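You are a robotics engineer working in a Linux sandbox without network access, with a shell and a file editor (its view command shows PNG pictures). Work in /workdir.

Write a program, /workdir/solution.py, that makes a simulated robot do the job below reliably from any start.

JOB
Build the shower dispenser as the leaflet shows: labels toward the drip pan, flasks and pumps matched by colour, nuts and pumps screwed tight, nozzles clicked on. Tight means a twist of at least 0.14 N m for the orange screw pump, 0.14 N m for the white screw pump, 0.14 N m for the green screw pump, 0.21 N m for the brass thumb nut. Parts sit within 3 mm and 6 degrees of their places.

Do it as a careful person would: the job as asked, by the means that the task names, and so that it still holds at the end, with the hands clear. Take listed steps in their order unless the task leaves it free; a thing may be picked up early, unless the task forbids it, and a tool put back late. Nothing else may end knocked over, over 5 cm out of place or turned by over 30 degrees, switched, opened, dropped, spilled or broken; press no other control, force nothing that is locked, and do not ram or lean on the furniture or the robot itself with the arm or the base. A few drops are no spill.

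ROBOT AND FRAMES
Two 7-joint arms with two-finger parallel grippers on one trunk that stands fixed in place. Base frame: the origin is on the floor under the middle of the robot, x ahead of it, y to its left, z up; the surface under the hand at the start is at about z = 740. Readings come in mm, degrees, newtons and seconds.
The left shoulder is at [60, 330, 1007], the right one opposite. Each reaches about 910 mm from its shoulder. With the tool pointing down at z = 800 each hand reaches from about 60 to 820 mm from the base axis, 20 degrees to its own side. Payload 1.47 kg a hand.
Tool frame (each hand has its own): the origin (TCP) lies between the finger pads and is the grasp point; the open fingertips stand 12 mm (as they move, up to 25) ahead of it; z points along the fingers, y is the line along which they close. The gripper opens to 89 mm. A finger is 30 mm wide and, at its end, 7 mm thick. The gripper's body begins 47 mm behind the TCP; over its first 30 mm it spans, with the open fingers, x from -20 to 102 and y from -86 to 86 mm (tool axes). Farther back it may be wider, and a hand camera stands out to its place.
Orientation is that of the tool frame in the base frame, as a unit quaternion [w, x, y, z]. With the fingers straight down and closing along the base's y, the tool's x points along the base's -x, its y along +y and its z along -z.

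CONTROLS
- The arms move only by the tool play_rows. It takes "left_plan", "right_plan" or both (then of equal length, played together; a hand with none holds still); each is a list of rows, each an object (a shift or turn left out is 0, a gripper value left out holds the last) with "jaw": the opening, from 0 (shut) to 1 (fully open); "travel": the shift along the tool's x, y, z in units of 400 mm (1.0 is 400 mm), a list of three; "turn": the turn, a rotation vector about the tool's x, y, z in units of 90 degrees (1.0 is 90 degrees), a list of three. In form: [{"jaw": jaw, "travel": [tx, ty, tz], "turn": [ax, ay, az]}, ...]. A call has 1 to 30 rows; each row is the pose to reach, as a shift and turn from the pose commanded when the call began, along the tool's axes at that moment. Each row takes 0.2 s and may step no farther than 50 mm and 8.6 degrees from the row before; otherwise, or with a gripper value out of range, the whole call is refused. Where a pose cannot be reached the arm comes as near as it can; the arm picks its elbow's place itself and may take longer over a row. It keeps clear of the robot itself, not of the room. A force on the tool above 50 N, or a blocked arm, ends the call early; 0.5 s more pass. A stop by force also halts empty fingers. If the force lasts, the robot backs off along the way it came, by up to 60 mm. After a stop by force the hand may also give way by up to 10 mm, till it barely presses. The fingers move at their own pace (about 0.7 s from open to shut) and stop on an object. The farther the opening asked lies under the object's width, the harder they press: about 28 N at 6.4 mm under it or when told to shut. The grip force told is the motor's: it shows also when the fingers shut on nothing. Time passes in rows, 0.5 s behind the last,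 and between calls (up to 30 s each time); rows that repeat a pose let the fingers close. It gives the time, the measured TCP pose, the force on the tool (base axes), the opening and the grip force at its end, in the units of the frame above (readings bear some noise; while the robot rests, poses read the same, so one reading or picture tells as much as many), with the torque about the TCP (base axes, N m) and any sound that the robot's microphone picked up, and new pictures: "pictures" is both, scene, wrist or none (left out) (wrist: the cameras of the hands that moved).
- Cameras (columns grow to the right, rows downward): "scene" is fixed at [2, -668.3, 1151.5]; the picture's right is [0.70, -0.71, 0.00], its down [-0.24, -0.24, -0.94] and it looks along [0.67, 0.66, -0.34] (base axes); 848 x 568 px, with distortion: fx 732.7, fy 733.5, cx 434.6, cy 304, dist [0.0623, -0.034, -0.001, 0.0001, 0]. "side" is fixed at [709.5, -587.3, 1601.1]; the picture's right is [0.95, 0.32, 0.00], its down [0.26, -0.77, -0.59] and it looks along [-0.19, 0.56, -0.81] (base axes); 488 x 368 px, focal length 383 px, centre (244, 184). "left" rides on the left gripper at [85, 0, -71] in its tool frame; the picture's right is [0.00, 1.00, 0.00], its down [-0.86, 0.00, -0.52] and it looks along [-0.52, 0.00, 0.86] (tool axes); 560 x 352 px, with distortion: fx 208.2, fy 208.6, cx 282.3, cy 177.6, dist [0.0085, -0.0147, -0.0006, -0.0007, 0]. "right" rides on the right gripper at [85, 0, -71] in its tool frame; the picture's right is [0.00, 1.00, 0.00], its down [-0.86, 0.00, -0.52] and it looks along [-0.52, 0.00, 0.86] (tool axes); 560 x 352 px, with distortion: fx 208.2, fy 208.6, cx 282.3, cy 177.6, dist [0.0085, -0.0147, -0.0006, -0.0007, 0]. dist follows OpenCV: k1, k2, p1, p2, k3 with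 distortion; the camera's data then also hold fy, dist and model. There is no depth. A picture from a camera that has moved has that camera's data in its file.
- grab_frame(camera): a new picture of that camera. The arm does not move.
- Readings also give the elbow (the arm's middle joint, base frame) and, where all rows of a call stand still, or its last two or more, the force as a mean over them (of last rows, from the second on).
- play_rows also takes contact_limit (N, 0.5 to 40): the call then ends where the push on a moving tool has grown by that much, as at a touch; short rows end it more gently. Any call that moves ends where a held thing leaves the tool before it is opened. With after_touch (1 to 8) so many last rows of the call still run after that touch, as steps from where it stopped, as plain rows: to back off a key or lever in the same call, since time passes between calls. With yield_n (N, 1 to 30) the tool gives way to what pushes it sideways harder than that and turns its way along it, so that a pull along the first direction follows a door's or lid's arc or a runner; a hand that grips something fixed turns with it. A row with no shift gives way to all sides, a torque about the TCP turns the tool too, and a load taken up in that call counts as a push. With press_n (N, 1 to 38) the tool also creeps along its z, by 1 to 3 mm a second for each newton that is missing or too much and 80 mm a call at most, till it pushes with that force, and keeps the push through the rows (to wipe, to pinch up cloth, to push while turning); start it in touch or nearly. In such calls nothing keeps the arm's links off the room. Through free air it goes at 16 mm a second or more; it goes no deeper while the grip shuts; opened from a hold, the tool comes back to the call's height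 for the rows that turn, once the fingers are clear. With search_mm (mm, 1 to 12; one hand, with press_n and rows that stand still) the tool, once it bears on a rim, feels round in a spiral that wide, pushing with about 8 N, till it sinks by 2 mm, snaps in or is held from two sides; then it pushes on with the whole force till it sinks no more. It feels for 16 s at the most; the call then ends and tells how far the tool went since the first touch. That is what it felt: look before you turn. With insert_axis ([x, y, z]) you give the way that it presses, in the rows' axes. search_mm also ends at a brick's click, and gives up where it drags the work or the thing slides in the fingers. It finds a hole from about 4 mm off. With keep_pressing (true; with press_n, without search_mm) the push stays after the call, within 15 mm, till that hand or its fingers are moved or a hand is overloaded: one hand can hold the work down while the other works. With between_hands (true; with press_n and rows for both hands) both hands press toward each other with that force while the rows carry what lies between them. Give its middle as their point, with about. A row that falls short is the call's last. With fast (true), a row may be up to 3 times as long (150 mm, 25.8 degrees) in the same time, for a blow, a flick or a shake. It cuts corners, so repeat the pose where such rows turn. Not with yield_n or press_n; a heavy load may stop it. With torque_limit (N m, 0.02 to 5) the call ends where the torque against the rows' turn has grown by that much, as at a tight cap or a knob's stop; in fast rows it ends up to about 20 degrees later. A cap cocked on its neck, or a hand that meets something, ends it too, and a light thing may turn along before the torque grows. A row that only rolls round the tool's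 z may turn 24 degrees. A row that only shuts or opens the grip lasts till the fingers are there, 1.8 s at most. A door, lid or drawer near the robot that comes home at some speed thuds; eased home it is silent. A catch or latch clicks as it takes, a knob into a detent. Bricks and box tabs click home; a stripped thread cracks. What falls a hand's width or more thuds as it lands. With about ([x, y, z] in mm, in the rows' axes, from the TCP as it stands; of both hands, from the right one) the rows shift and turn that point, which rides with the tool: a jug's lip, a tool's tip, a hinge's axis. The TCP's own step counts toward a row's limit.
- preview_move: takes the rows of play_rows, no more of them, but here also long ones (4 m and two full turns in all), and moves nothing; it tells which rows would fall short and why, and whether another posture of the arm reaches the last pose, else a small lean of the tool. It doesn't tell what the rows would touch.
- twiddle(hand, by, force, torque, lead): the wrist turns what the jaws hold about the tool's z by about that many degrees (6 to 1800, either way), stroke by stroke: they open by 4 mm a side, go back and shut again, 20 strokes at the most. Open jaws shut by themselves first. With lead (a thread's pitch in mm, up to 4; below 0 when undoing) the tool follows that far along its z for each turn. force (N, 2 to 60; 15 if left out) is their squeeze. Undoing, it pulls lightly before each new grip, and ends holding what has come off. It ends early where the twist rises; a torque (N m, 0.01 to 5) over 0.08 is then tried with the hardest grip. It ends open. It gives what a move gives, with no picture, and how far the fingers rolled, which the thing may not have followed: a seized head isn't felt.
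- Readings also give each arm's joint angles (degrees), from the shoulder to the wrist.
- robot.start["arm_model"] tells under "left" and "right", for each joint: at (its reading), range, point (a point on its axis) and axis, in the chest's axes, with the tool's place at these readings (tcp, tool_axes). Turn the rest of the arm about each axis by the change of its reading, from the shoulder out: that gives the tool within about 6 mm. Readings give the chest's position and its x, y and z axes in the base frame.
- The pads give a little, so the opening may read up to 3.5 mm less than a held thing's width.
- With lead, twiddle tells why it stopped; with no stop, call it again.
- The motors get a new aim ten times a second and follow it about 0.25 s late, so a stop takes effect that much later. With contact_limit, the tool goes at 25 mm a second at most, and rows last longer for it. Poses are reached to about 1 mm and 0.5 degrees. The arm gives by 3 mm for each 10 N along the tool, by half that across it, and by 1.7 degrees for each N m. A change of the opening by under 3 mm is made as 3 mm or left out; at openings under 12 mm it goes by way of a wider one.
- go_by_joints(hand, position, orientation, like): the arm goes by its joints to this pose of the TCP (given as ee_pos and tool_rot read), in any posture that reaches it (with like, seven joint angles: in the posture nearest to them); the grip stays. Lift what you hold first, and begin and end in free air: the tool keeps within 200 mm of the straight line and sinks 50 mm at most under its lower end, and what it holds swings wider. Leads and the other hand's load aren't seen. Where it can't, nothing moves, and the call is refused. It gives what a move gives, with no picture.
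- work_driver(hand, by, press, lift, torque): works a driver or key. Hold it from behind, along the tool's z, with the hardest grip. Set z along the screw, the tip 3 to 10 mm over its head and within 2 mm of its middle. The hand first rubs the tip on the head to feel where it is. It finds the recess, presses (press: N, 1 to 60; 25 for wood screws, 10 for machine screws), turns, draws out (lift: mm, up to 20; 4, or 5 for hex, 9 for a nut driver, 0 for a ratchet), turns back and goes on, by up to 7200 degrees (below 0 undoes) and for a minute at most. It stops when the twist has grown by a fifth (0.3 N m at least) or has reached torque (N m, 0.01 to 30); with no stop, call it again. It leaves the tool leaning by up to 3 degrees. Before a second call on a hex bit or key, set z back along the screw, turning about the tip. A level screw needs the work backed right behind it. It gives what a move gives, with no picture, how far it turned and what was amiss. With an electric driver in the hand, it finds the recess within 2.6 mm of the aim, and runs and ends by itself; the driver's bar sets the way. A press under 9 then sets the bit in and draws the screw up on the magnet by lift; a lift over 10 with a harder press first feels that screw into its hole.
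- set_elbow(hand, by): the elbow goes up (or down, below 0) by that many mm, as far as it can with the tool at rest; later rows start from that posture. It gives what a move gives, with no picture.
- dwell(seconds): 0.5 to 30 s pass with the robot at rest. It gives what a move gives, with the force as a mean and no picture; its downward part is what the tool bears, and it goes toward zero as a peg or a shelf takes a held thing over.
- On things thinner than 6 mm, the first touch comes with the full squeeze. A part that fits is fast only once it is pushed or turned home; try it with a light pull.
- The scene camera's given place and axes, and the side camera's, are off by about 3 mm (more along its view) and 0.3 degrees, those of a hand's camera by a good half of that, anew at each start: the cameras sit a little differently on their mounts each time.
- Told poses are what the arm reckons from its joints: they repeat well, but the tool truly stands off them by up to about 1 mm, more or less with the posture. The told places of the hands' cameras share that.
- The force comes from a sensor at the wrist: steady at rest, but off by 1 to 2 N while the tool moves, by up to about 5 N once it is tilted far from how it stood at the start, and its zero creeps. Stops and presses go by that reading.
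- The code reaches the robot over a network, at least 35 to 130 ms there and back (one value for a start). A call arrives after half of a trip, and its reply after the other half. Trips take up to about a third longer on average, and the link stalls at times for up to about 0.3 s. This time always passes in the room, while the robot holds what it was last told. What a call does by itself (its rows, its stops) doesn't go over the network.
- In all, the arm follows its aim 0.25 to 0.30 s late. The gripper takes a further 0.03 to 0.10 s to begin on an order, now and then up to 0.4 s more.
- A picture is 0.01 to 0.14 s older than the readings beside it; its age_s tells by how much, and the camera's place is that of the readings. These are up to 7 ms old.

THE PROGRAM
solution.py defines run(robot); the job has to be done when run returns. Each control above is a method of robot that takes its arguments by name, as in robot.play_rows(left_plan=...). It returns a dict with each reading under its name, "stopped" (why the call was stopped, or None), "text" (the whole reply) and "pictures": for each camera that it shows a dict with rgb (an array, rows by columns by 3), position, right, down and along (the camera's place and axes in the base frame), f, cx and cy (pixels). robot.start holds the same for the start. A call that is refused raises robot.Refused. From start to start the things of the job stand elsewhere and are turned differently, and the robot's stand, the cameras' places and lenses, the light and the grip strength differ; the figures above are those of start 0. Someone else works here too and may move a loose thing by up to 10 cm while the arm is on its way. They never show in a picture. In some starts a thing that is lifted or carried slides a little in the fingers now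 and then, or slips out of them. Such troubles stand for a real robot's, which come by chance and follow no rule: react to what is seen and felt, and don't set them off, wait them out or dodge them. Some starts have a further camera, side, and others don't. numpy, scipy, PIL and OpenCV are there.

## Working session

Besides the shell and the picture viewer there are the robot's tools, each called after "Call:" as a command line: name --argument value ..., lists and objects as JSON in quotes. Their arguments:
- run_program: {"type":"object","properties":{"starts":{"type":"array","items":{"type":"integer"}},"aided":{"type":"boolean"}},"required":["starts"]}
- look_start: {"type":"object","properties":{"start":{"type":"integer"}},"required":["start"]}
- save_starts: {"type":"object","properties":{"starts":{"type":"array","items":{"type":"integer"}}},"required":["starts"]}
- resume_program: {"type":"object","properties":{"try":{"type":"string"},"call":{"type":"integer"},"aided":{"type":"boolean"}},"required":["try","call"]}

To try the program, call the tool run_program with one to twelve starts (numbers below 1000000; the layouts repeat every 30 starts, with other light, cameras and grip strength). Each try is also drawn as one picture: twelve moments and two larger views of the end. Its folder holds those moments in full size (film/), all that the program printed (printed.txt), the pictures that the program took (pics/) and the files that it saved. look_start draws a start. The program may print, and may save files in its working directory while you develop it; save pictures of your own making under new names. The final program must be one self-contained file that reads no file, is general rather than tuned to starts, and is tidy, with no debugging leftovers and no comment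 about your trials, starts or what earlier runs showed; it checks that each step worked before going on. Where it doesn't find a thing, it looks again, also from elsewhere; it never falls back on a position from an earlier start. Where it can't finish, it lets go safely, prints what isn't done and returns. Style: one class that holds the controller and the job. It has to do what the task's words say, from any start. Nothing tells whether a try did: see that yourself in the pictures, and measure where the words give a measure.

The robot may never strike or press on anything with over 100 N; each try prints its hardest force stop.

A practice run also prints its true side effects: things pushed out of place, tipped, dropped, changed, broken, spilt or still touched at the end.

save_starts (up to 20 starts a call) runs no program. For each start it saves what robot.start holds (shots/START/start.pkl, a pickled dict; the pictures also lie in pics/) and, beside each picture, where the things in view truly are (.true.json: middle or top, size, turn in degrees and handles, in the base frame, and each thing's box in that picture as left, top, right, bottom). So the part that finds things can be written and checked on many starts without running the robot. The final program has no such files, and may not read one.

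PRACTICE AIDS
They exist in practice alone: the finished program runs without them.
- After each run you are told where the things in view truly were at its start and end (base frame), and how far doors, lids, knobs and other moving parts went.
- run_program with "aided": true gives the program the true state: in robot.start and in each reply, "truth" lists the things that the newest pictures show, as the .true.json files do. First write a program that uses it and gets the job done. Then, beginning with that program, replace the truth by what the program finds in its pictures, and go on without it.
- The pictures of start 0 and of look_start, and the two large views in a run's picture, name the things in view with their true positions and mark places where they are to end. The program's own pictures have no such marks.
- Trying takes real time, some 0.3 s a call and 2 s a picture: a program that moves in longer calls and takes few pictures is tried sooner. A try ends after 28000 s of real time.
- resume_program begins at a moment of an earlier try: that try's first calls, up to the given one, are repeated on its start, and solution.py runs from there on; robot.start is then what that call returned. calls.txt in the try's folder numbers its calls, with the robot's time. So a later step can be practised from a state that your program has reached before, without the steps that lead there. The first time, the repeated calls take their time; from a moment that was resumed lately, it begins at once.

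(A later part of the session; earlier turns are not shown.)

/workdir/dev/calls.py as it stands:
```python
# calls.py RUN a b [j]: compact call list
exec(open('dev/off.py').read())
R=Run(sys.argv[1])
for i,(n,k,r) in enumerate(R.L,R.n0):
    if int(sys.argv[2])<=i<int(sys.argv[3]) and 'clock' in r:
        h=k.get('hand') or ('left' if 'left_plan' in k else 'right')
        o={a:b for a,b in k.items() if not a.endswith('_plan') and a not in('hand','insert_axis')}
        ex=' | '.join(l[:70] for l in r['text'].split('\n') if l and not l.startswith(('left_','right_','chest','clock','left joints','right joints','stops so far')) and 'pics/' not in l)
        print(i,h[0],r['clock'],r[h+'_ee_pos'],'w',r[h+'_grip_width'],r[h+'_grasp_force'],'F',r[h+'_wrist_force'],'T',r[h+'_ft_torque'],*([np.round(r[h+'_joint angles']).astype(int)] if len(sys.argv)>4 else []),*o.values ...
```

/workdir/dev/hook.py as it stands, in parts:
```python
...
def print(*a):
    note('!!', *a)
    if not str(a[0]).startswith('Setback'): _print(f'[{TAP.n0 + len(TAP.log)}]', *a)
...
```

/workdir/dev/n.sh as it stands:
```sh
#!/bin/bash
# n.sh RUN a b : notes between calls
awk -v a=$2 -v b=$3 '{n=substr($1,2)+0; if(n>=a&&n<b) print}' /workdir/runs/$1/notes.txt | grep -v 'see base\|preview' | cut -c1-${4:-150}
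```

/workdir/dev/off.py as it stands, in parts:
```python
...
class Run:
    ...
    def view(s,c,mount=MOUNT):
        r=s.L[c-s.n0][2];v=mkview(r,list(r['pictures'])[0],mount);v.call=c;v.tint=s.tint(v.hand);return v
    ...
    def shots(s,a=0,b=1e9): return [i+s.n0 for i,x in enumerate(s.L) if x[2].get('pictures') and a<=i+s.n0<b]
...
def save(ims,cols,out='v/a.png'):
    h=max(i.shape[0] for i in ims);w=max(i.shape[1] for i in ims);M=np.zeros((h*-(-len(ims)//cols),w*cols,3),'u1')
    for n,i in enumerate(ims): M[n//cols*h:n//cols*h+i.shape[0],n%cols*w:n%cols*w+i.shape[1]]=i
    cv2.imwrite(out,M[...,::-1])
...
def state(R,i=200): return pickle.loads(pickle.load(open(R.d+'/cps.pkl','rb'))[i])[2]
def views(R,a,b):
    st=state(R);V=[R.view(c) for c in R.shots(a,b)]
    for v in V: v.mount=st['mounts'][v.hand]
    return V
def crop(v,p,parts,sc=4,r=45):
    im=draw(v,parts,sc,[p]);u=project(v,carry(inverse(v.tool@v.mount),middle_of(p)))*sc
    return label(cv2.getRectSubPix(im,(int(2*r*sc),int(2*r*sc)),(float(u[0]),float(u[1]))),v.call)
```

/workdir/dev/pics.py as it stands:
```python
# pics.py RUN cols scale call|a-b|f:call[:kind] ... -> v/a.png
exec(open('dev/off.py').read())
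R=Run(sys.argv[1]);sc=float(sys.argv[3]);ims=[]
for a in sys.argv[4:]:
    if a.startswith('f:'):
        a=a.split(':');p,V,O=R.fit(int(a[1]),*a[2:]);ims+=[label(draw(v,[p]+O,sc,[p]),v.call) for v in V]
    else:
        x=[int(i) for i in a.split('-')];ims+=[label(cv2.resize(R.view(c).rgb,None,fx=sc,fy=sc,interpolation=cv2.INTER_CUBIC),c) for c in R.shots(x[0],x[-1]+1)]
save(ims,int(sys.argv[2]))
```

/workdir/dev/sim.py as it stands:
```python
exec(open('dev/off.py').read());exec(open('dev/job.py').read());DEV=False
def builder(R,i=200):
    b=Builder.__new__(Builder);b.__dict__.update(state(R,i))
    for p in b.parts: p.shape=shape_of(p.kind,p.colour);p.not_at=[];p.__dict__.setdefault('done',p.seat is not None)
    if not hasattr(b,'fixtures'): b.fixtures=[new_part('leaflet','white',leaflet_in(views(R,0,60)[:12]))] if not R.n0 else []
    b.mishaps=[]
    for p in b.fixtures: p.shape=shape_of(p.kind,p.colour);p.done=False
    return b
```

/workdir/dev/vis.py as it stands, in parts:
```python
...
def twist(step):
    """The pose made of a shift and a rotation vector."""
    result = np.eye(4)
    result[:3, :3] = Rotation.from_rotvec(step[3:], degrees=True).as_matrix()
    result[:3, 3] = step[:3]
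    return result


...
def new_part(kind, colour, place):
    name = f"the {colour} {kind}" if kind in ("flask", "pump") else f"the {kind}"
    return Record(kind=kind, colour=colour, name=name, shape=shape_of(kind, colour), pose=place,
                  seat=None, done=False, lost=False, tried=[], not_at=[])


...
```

```bash
cd /workdir && bash dev/n.sh 042_start97 545 650 330 | grep -v "judge\|spot" | head -24; python3 dev/calls.py 042_start97 604 620 j | cut -c1-330; grep -n "def ways_to_lay" -A3 dev/job.py | head -2;  python3 dev/pics.py 042_start98 3 1 f:307:grid 2>/dev/null; cat > dev/q2.py <<'E'
exec(open('dev/sim.py').read())
R=Run('042_start98');ims=[]
for c,s in ((127,[458.7,36.9,740,0,0,10.2]),(254,[463.8,35.4,758.9,10.9,-122.2,6.0]),(419,[479.3,415.8,762.0,142.6,46.4,-68.0])):
    p=new_part('grid','steel',twist(s));V=views(R,0,c) if 0 else [R.view(x) for x in R.shots(0,c)[-4:]]
    for v in V: v.mount=state(R)['mounts'][v.hand]
    ims+=[crop(v,p,[p],2,100) for v in V]
save(ims,4)
E
python3 dev/q2.py
```

```text
[547] found the sleeve (362.6 268.6 751.6|9.0 89.6 7.1) 90 [415.59 267.49 751.6 ] 0.89
[547]  see sleeve 4 (-0.0 -0.0 0.0|-0.0 0.0 0.0) q0.88 s1.00
[547]  see sleeve 4 (0.0 0.2 0.0|0.0 0.0 0.0) q0.94 s0.99
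[547] holds 567
[548] plan ('left', np.float64(3.0), np.float64(-0.0), np.float64(-3.0), np.float64(27.0), np.float64(18.0), np.float64(51.0)) 8.9
[548] lay (480.0 300.0 846.0|-115.4 138.1 0.1) 180 tilts 40 50
[553]  see sleeve 1 (-0.1 -0.7 -2.1|0.2 -0.0 -0.0) q0.98 s1.00
[555]  see sleeve 1 (-0.1 -0.4 -1.9|0.0 -0.0 -0.0) q0.97 s0.99
[557]  grip 21.2 (-0.4 0.2 0.0|-0.2 -0.1 -0.1)
[559]  convey [10 23 34 44 50 54 54 54]
[562]  slide [ 0.2  0.1 -0.2] 0.81 0.79
[608] found the sleeve (480.2 297.6 740.0|0.0 0.0 113.7) 0 [480.19 297.6  793.  ] 0.89
[610] plan ('left', 0, 285) 3.2
[613] short (585.0 -53.9 933.8|127.3 -127.3 -0.0) (581.6 -40.3 932.7|134.6 -119.0 -0.4) [175.5, -70.1, -89.4, 67.4, -71.3, 98.2, -18.5] left hand out of reach, approached as far as the arm can: row 10 (row 10: joint 1 at its end (1 is at the shoulder); short by 14.0 mm and 7.0 degrees)
[614] !! Setback: the left hand did not get where it should.
[616] plan ('left', 0, 300) 3.3
[617] short (585.0 -53.9 933.8|127.3 -127.3 -0.0) (582.1 -40.7 932.4|133.8 -120.1 0.5) [175.1, -68.6, -91.4, 68.1, -69.4, 96.3, -19.6] left hand out of reach, approached as far as the arm can: row 1 (row 1: joint 1 at its end (1 is at the shoulder); short by 14.0 mm and 6.0 degrees)
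[618] !! Setback: the left hand did not get where it should.
[620] plan ('left', 0, 270) 3.3
[621] short (585.0 -53.9 933.8|127.3 -127.3 -0.0) (582.1 -40.8 932.7|133.3 -120.7 0.5) [175.1, -68.6, -91.3, 68.1, -69.4, 96.3, -20.1] left hand out of reach, approached as far as the arm can: row 1 (row 1: joint 1 at its end (1 is at the shoulder); short by 13.0 mm and 6.0 degrees)
[622] !! Setback: the left hand did not get where it should.
[624] plan ('left', 0, 315) 3.3
[625] short (585.0 -53.9 933.8|127.3 -127.3 -0.0) (582.9 -41.4 932.7|132.7 -121.2 0.4) [175.4, -68.7, -91.4, 67.7, -69.5, 96.3, -20.7] left hand out of reach, approached as far as the arm can: row 1 (row 1: joint 1 at its end (1 is at the shoulder); short by 13.0 mm and 5.0 degrees)
[626] !! Setback: the left hand did not get where it should.
604 l 1421.9 [429.1, 273.2, 924.5] w 88.7 0.1 F [-0.5, 0.2, 0.3] T [-0.06, -0.1, -0.01] [ 144   21 -137  140   17   57   21] 
605 l 1424.7 [465.5, 329.3, 923.8] w 88.7 0.1 F [-0.4, 0.1, -0.2] T [-0.04, -0.09, -0.01] [ 121   17 -124  134   17   57  103] 
606 l 1427.8 [464.7, 329.9, 862.7] w 88.7 0.1 F [-0.4, 0.3, 0.3] T [-0.07, -0.11, 0.0] [ 114    8 -114  139   10   44  108] 8 
607 l 1428.8 [464.7, 330.0, 862.8] w 88.7 0.0 F [-0.4, 0.3, 0.2] T [-0.07, -0.11, 0.0] [ 114    8 -114  139   11   44  108] wrist 
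608 l 1433.9 [464.7, 330.0, 862.8] w 88.7 0.0 F [-0.4, 0.3, 0.2] T [-0.06, -0.1, 0.0] [ 114    8 -114  139   11   44  108] 200 left hand out of reach, approached as far as the arm can: row 1
610 l 1435.0 [465.2, 330.0, 924.1] w 88.7 0.1 F [-0.6, 0.2, -0.3] T [-0.05, -0.13, 0.0] [ 120   18 -123  134   18   57  102] 
611 l 1439.0 [539.1, 93.8, 928.9] w 88.7 0.0 F [-0.1, 0.5, -0.1] T [-0.1, -0.05, 0.02] [ 150  -30 -113  104  -30   66   36] 
612 l 1441.6 [581.6, -40.3, 932.7] w 88.7 0.1 F [-0.6, 0.2, 0.3] T [-0.06, -0.12, -0.01] [176 -70 -89  67 -71  98 -18] left hand out of reach, approached as far as the arm can: row 10 (row 
613 l 1442.4 [581.8, -40.1, 932.6] w 88.7 0.1 F [-0.7, 0.1, 0.1] T [-0.06, -0.13, 0.0] [176 -70 -90  67 -71  98 -19] left hand out of reach, approached as far as the arm can: row 1 (row 1
614 l 1443.6 [581.7, -40.0, 932.6] w 88.7 0.0 F [-0.6, 0.0, 0.0] T [-0.03, -0.13, 0.0] [176 -69 -92  68 -69  97 -19] 200 left hand out of reach, approached as far as the arm can: row 1
616 l 1444.5 [582.1, -40.7, 932.4] w 88.7 0.1 F [-0.2, 0.2, 0.0] T [-0.05, -0.06, 0.01] [175 -69 -91  68 -69  96 -20] left hand out of reach, approached as far as the arm can: row 1 (row 1
617 l 1445.3 [582.1, -40.8, 932.7] w 88.7 0.0 F [-0.4, 0.0, 0.1] T [-0.02, -0.08, 0.01] [175 -69 -91  68 -69  96 -20] left hand out of reach, approached as far as the arm can: row 1 (row 1
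618 l 1446.4 [582.1, -40.8, 932.7] w 88.7 0.1 F [-0.3, 0.1, 0.2] T [-0.04, -0.06, 0.01] [175 -69 -91  68 -69  96 -20] 200 left hand out of reach, approached as far as the arm can: row 1
184:def ways_to_lay(part, hold):
185-    """Poses in which a held part can be let go on the table, and how far each is from standing well."""
```

View /workdir/v/a.png

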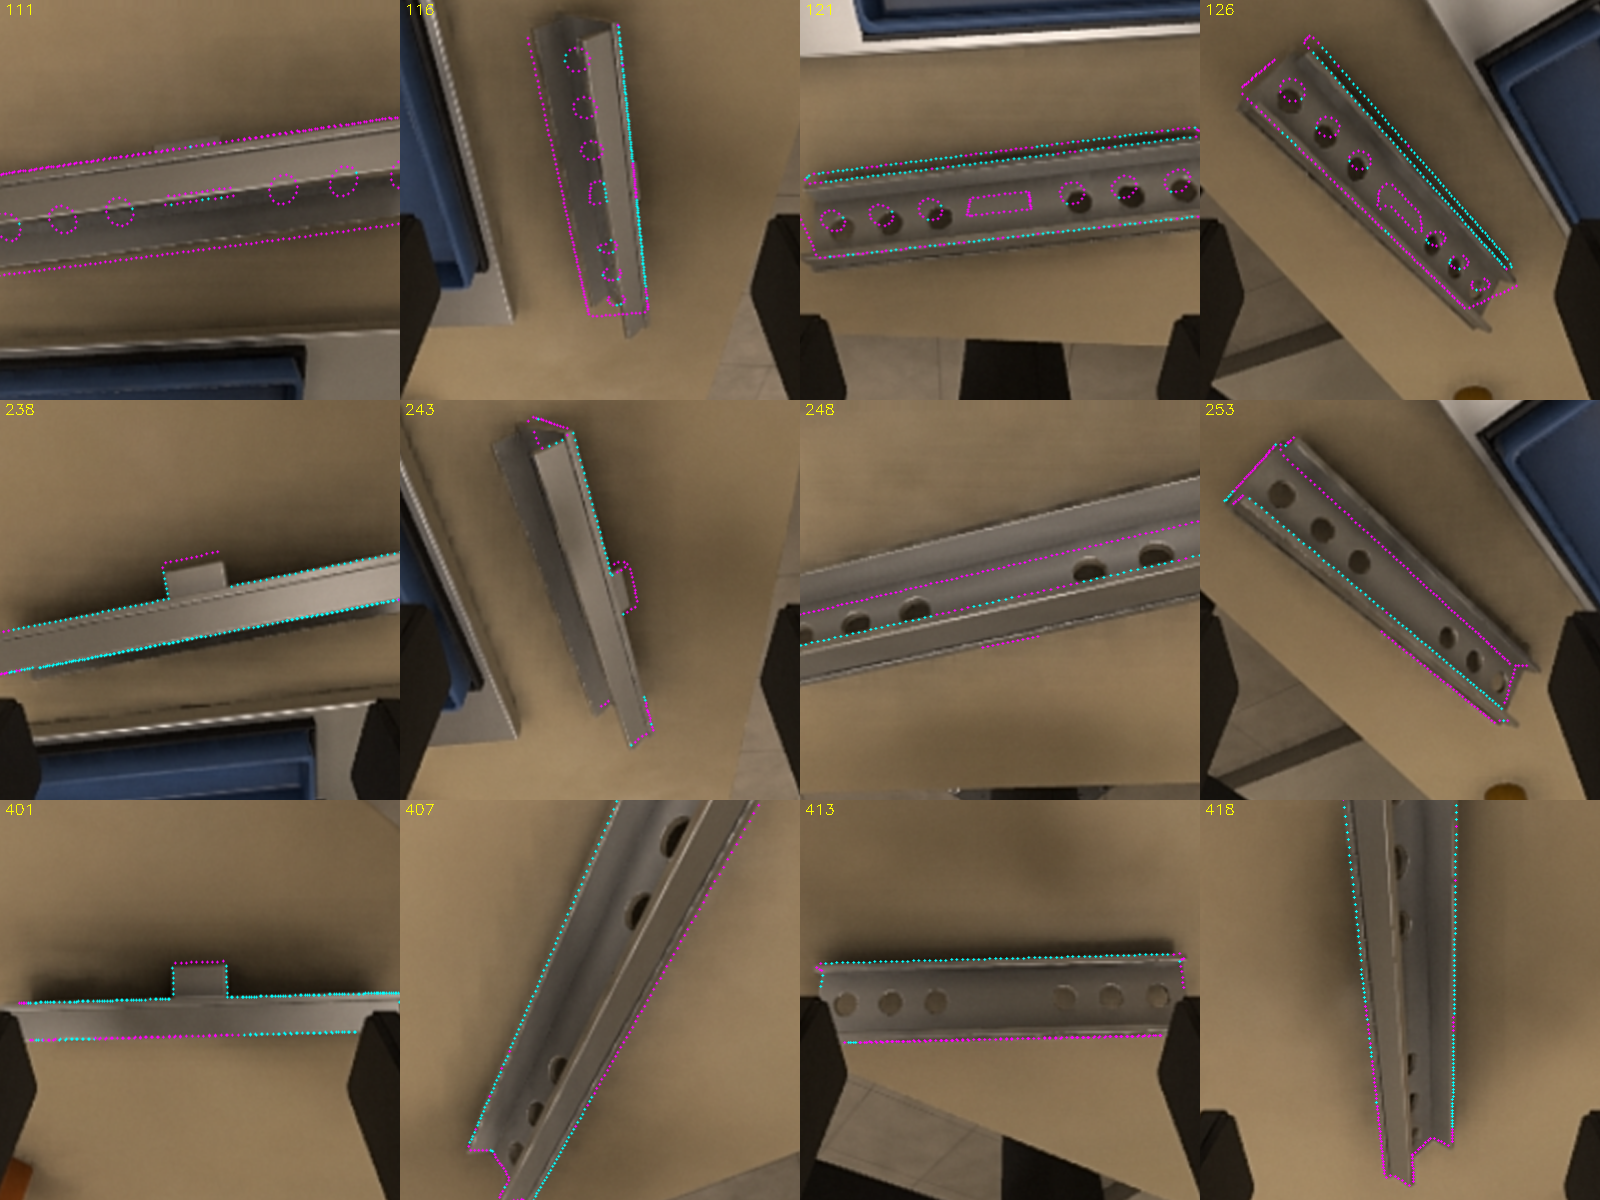

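```bash
cd /workdir && python3 dev/calls.py 042_start98 370 386 | cut -c1-220; bash dev/n.sh 042_start98 362 390 200 | grep -v "judge\|spot"; python3 dev/pics.py 042_start98 3 1 364-388; python3 - <<'E'
exec(open('dev/off.py').read())
for n in ('041_start78','041_start83','041_start89','042_start93','042_start95'):
    R=Run(n);J=[abs(r[k['hand']+'_joint angles'][2]) for nm,k,r in R.L if nm=='set_elbow'];print(n,np.round(J))
E
```

```text
370 l 1051.3 [425.2, 479.3, 774.0] w 21.6 0.1 F [-0.6, 0.8, 0.0] T [-0.11, -0.04, -0.1] 6 
371 l 1052.5 [425.2, 479.4, 773.9] w 14.7 28.1 F [-0.6, 0.9, 0.1] T [-0.1, -0.04, -0.08] 
372 l 1053.6 [425.2, 479.4, 773.9] w 14.7 27.6 F [-0.5, 1.0, 0.0] T [-0.12, -0.05, -0.1] wrist 
373 l 1055.2 [410.3, 472.9, 792.6] w 14.7 28.2 F [-0.4, 0.8, -0.8] T [-0.09, -0.03, -0.1] 10 
374 l 1059.4 [496.5, 458.1, 811.2] w 14.7 28.2 F [-0.3, 0.8, -0.8] T [-0.03, -0.03, 0.11] 
375 l 1060.5 [496.4, 458.4, 811.3] w 14.7 27.7 F [-0.6, 0.8, -0.7] T [-0.01, -0.06, 0.1] wrist 
376 l 1061.6 [496.4, 458.4, 811.3] w 14.7 27.7 F [-0.5, 0.7, -0.7] T [-0.01, -0.06, 0.1] 
377 l 1062.7 [496.1, 458.5, 799.3] w 14.7 28.0 F [-0.4, 0.8, -0.6] T [-0.01, -0.07, 0.11] 6 
378 l 1064.7 [496.5, 458.0, 775.8] w 14.7 28.0 F [-0.4, 1.0, 0.1] T [0.02, 0.0, 0.09] 4 stopped in row 3 (left hand): the force on the tool changed by as much
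379 l 1065.9 [496.5, 458.0, 775.8] w 23.1 0.0 F [-0.4, 0.7, 0.0] T [-0.04, -0.04, 0.1] 
380 l 1066.9 [526.0, 475.1, 804.8] w 23.1 0.0 F [-0.6, 0.7, -0.2] T [-0.03, -0.06, 0.09] 
382 l 1068.7 [526.1, 476.0, 929.5] w 23.1 0.1 F [-1.0, 0.9, -0.1] T [-0.04, -0.09, 0.11] 
383 l 1072.3 [468.4, 389.6, 929.5] w 88.8 0.0 F [-0.5, 1.0, -0.1] T [-0.15, -0.07, 0.01] 
384 l 1073.1 [468.6, 389.7, 928.7] w 88.8 0.0 F [-0.4, 0.8, 0.0] T [-0.13, -0.07, 0.0] 8 
385 l 1074.2 [468.6, 389.7, 928.8] w 88.8 0.0 F [-0.5, 0.9, 0.1] T [-0.13, -0.07, 0.0] wrist 
[363] plan ('left', np.float64(2.0), np.float64(1.0), np.float64(-3.0), np.float64(28.0), np.float64(32.0), np.float64(52.0)) 19.2
[363] lay (502.6 429.4 757.1|50.9 9.7 -134.3) 40 tilts 41 51
[368]  see grid 1 (-0.3 1.1 0.4|-0.1 -0.0 -0.1) q0.40 s0.89
[370]  see grid 1 (-0.2 -0.0 0.3|0.0 0.0 0.0) q0.66 s0.99
[372]  grip 14.7 (-0.0 0.1 -0.2|0.2 0.0 -0.1)
[374]  convey [32 35 37 37 37 37]
[376]  slide [-0.4  0.4  0.6] 0.80 0.77
041_start78 [ 11.  14.  50.  40.  36.  36. 113.  31.  24.  30.  27.  30.]
041_start83 [39. 30. 40. 36. 14. 25. 25.]
041_start89 [ 16. 166. 144. 160. 138. 169. 153. 152.  27. 157. 151. 175. 158. 159. 158. 146. 152. 146. 154. 148. 168. 153.]
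042_start93 [ 42.  16.  19.  14. 102.   5.  61.  12.  20.  32.  20.  17.  22.  18.  36.  10.  17. 123.  54.  44.  27.  48.  39.  42.  36.  44.  57. 113.  10.  23.]
042_start95 [ 34.  20.  19.   4.  17.   8.  26.  19.  31.  27.  31.  37.  39.  26.  26.  26. 119. 152.  26.  33.  36.  36. 134. 121. 131. 111. 134.  58. 154. 140. 139.   5.  26.  38.]
```

View /workdir/v/a.png

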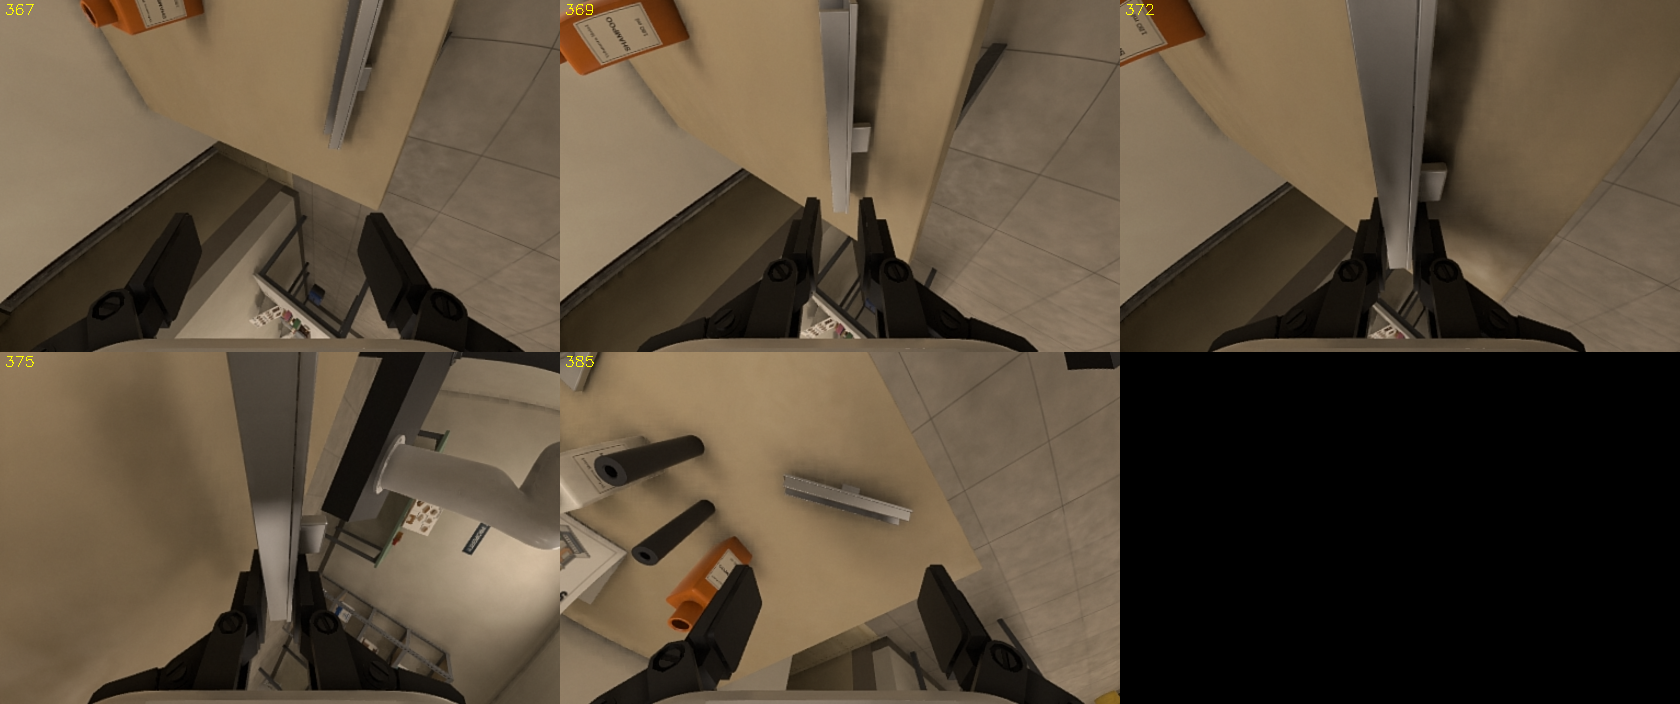

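```bash
cd /workdir; wc -l dev/vis.py dev/vis2.py dev/vis3.py dev/job.py; ls runs 2>/dev/null | tail -20; ls
```

```text
   446 dev/vis.py
   208 dev/vis2.py
   235 dev/vis3.py
  1107 dev/job.py
  1996 total
039_start77
040_start68
041_start78
041_start79
041_start80
041_start81
041_start82
041_start83
041_start84
041_start85
041_start86
041_start87
041_start88
041_start89
042_start93
042_start94
042_start95
042_start96
042_start97
042_start98
bak
bak2
bak3
bak4
bak5
bak6
dev
pics
runs
shots
solution.py
start0
v
```

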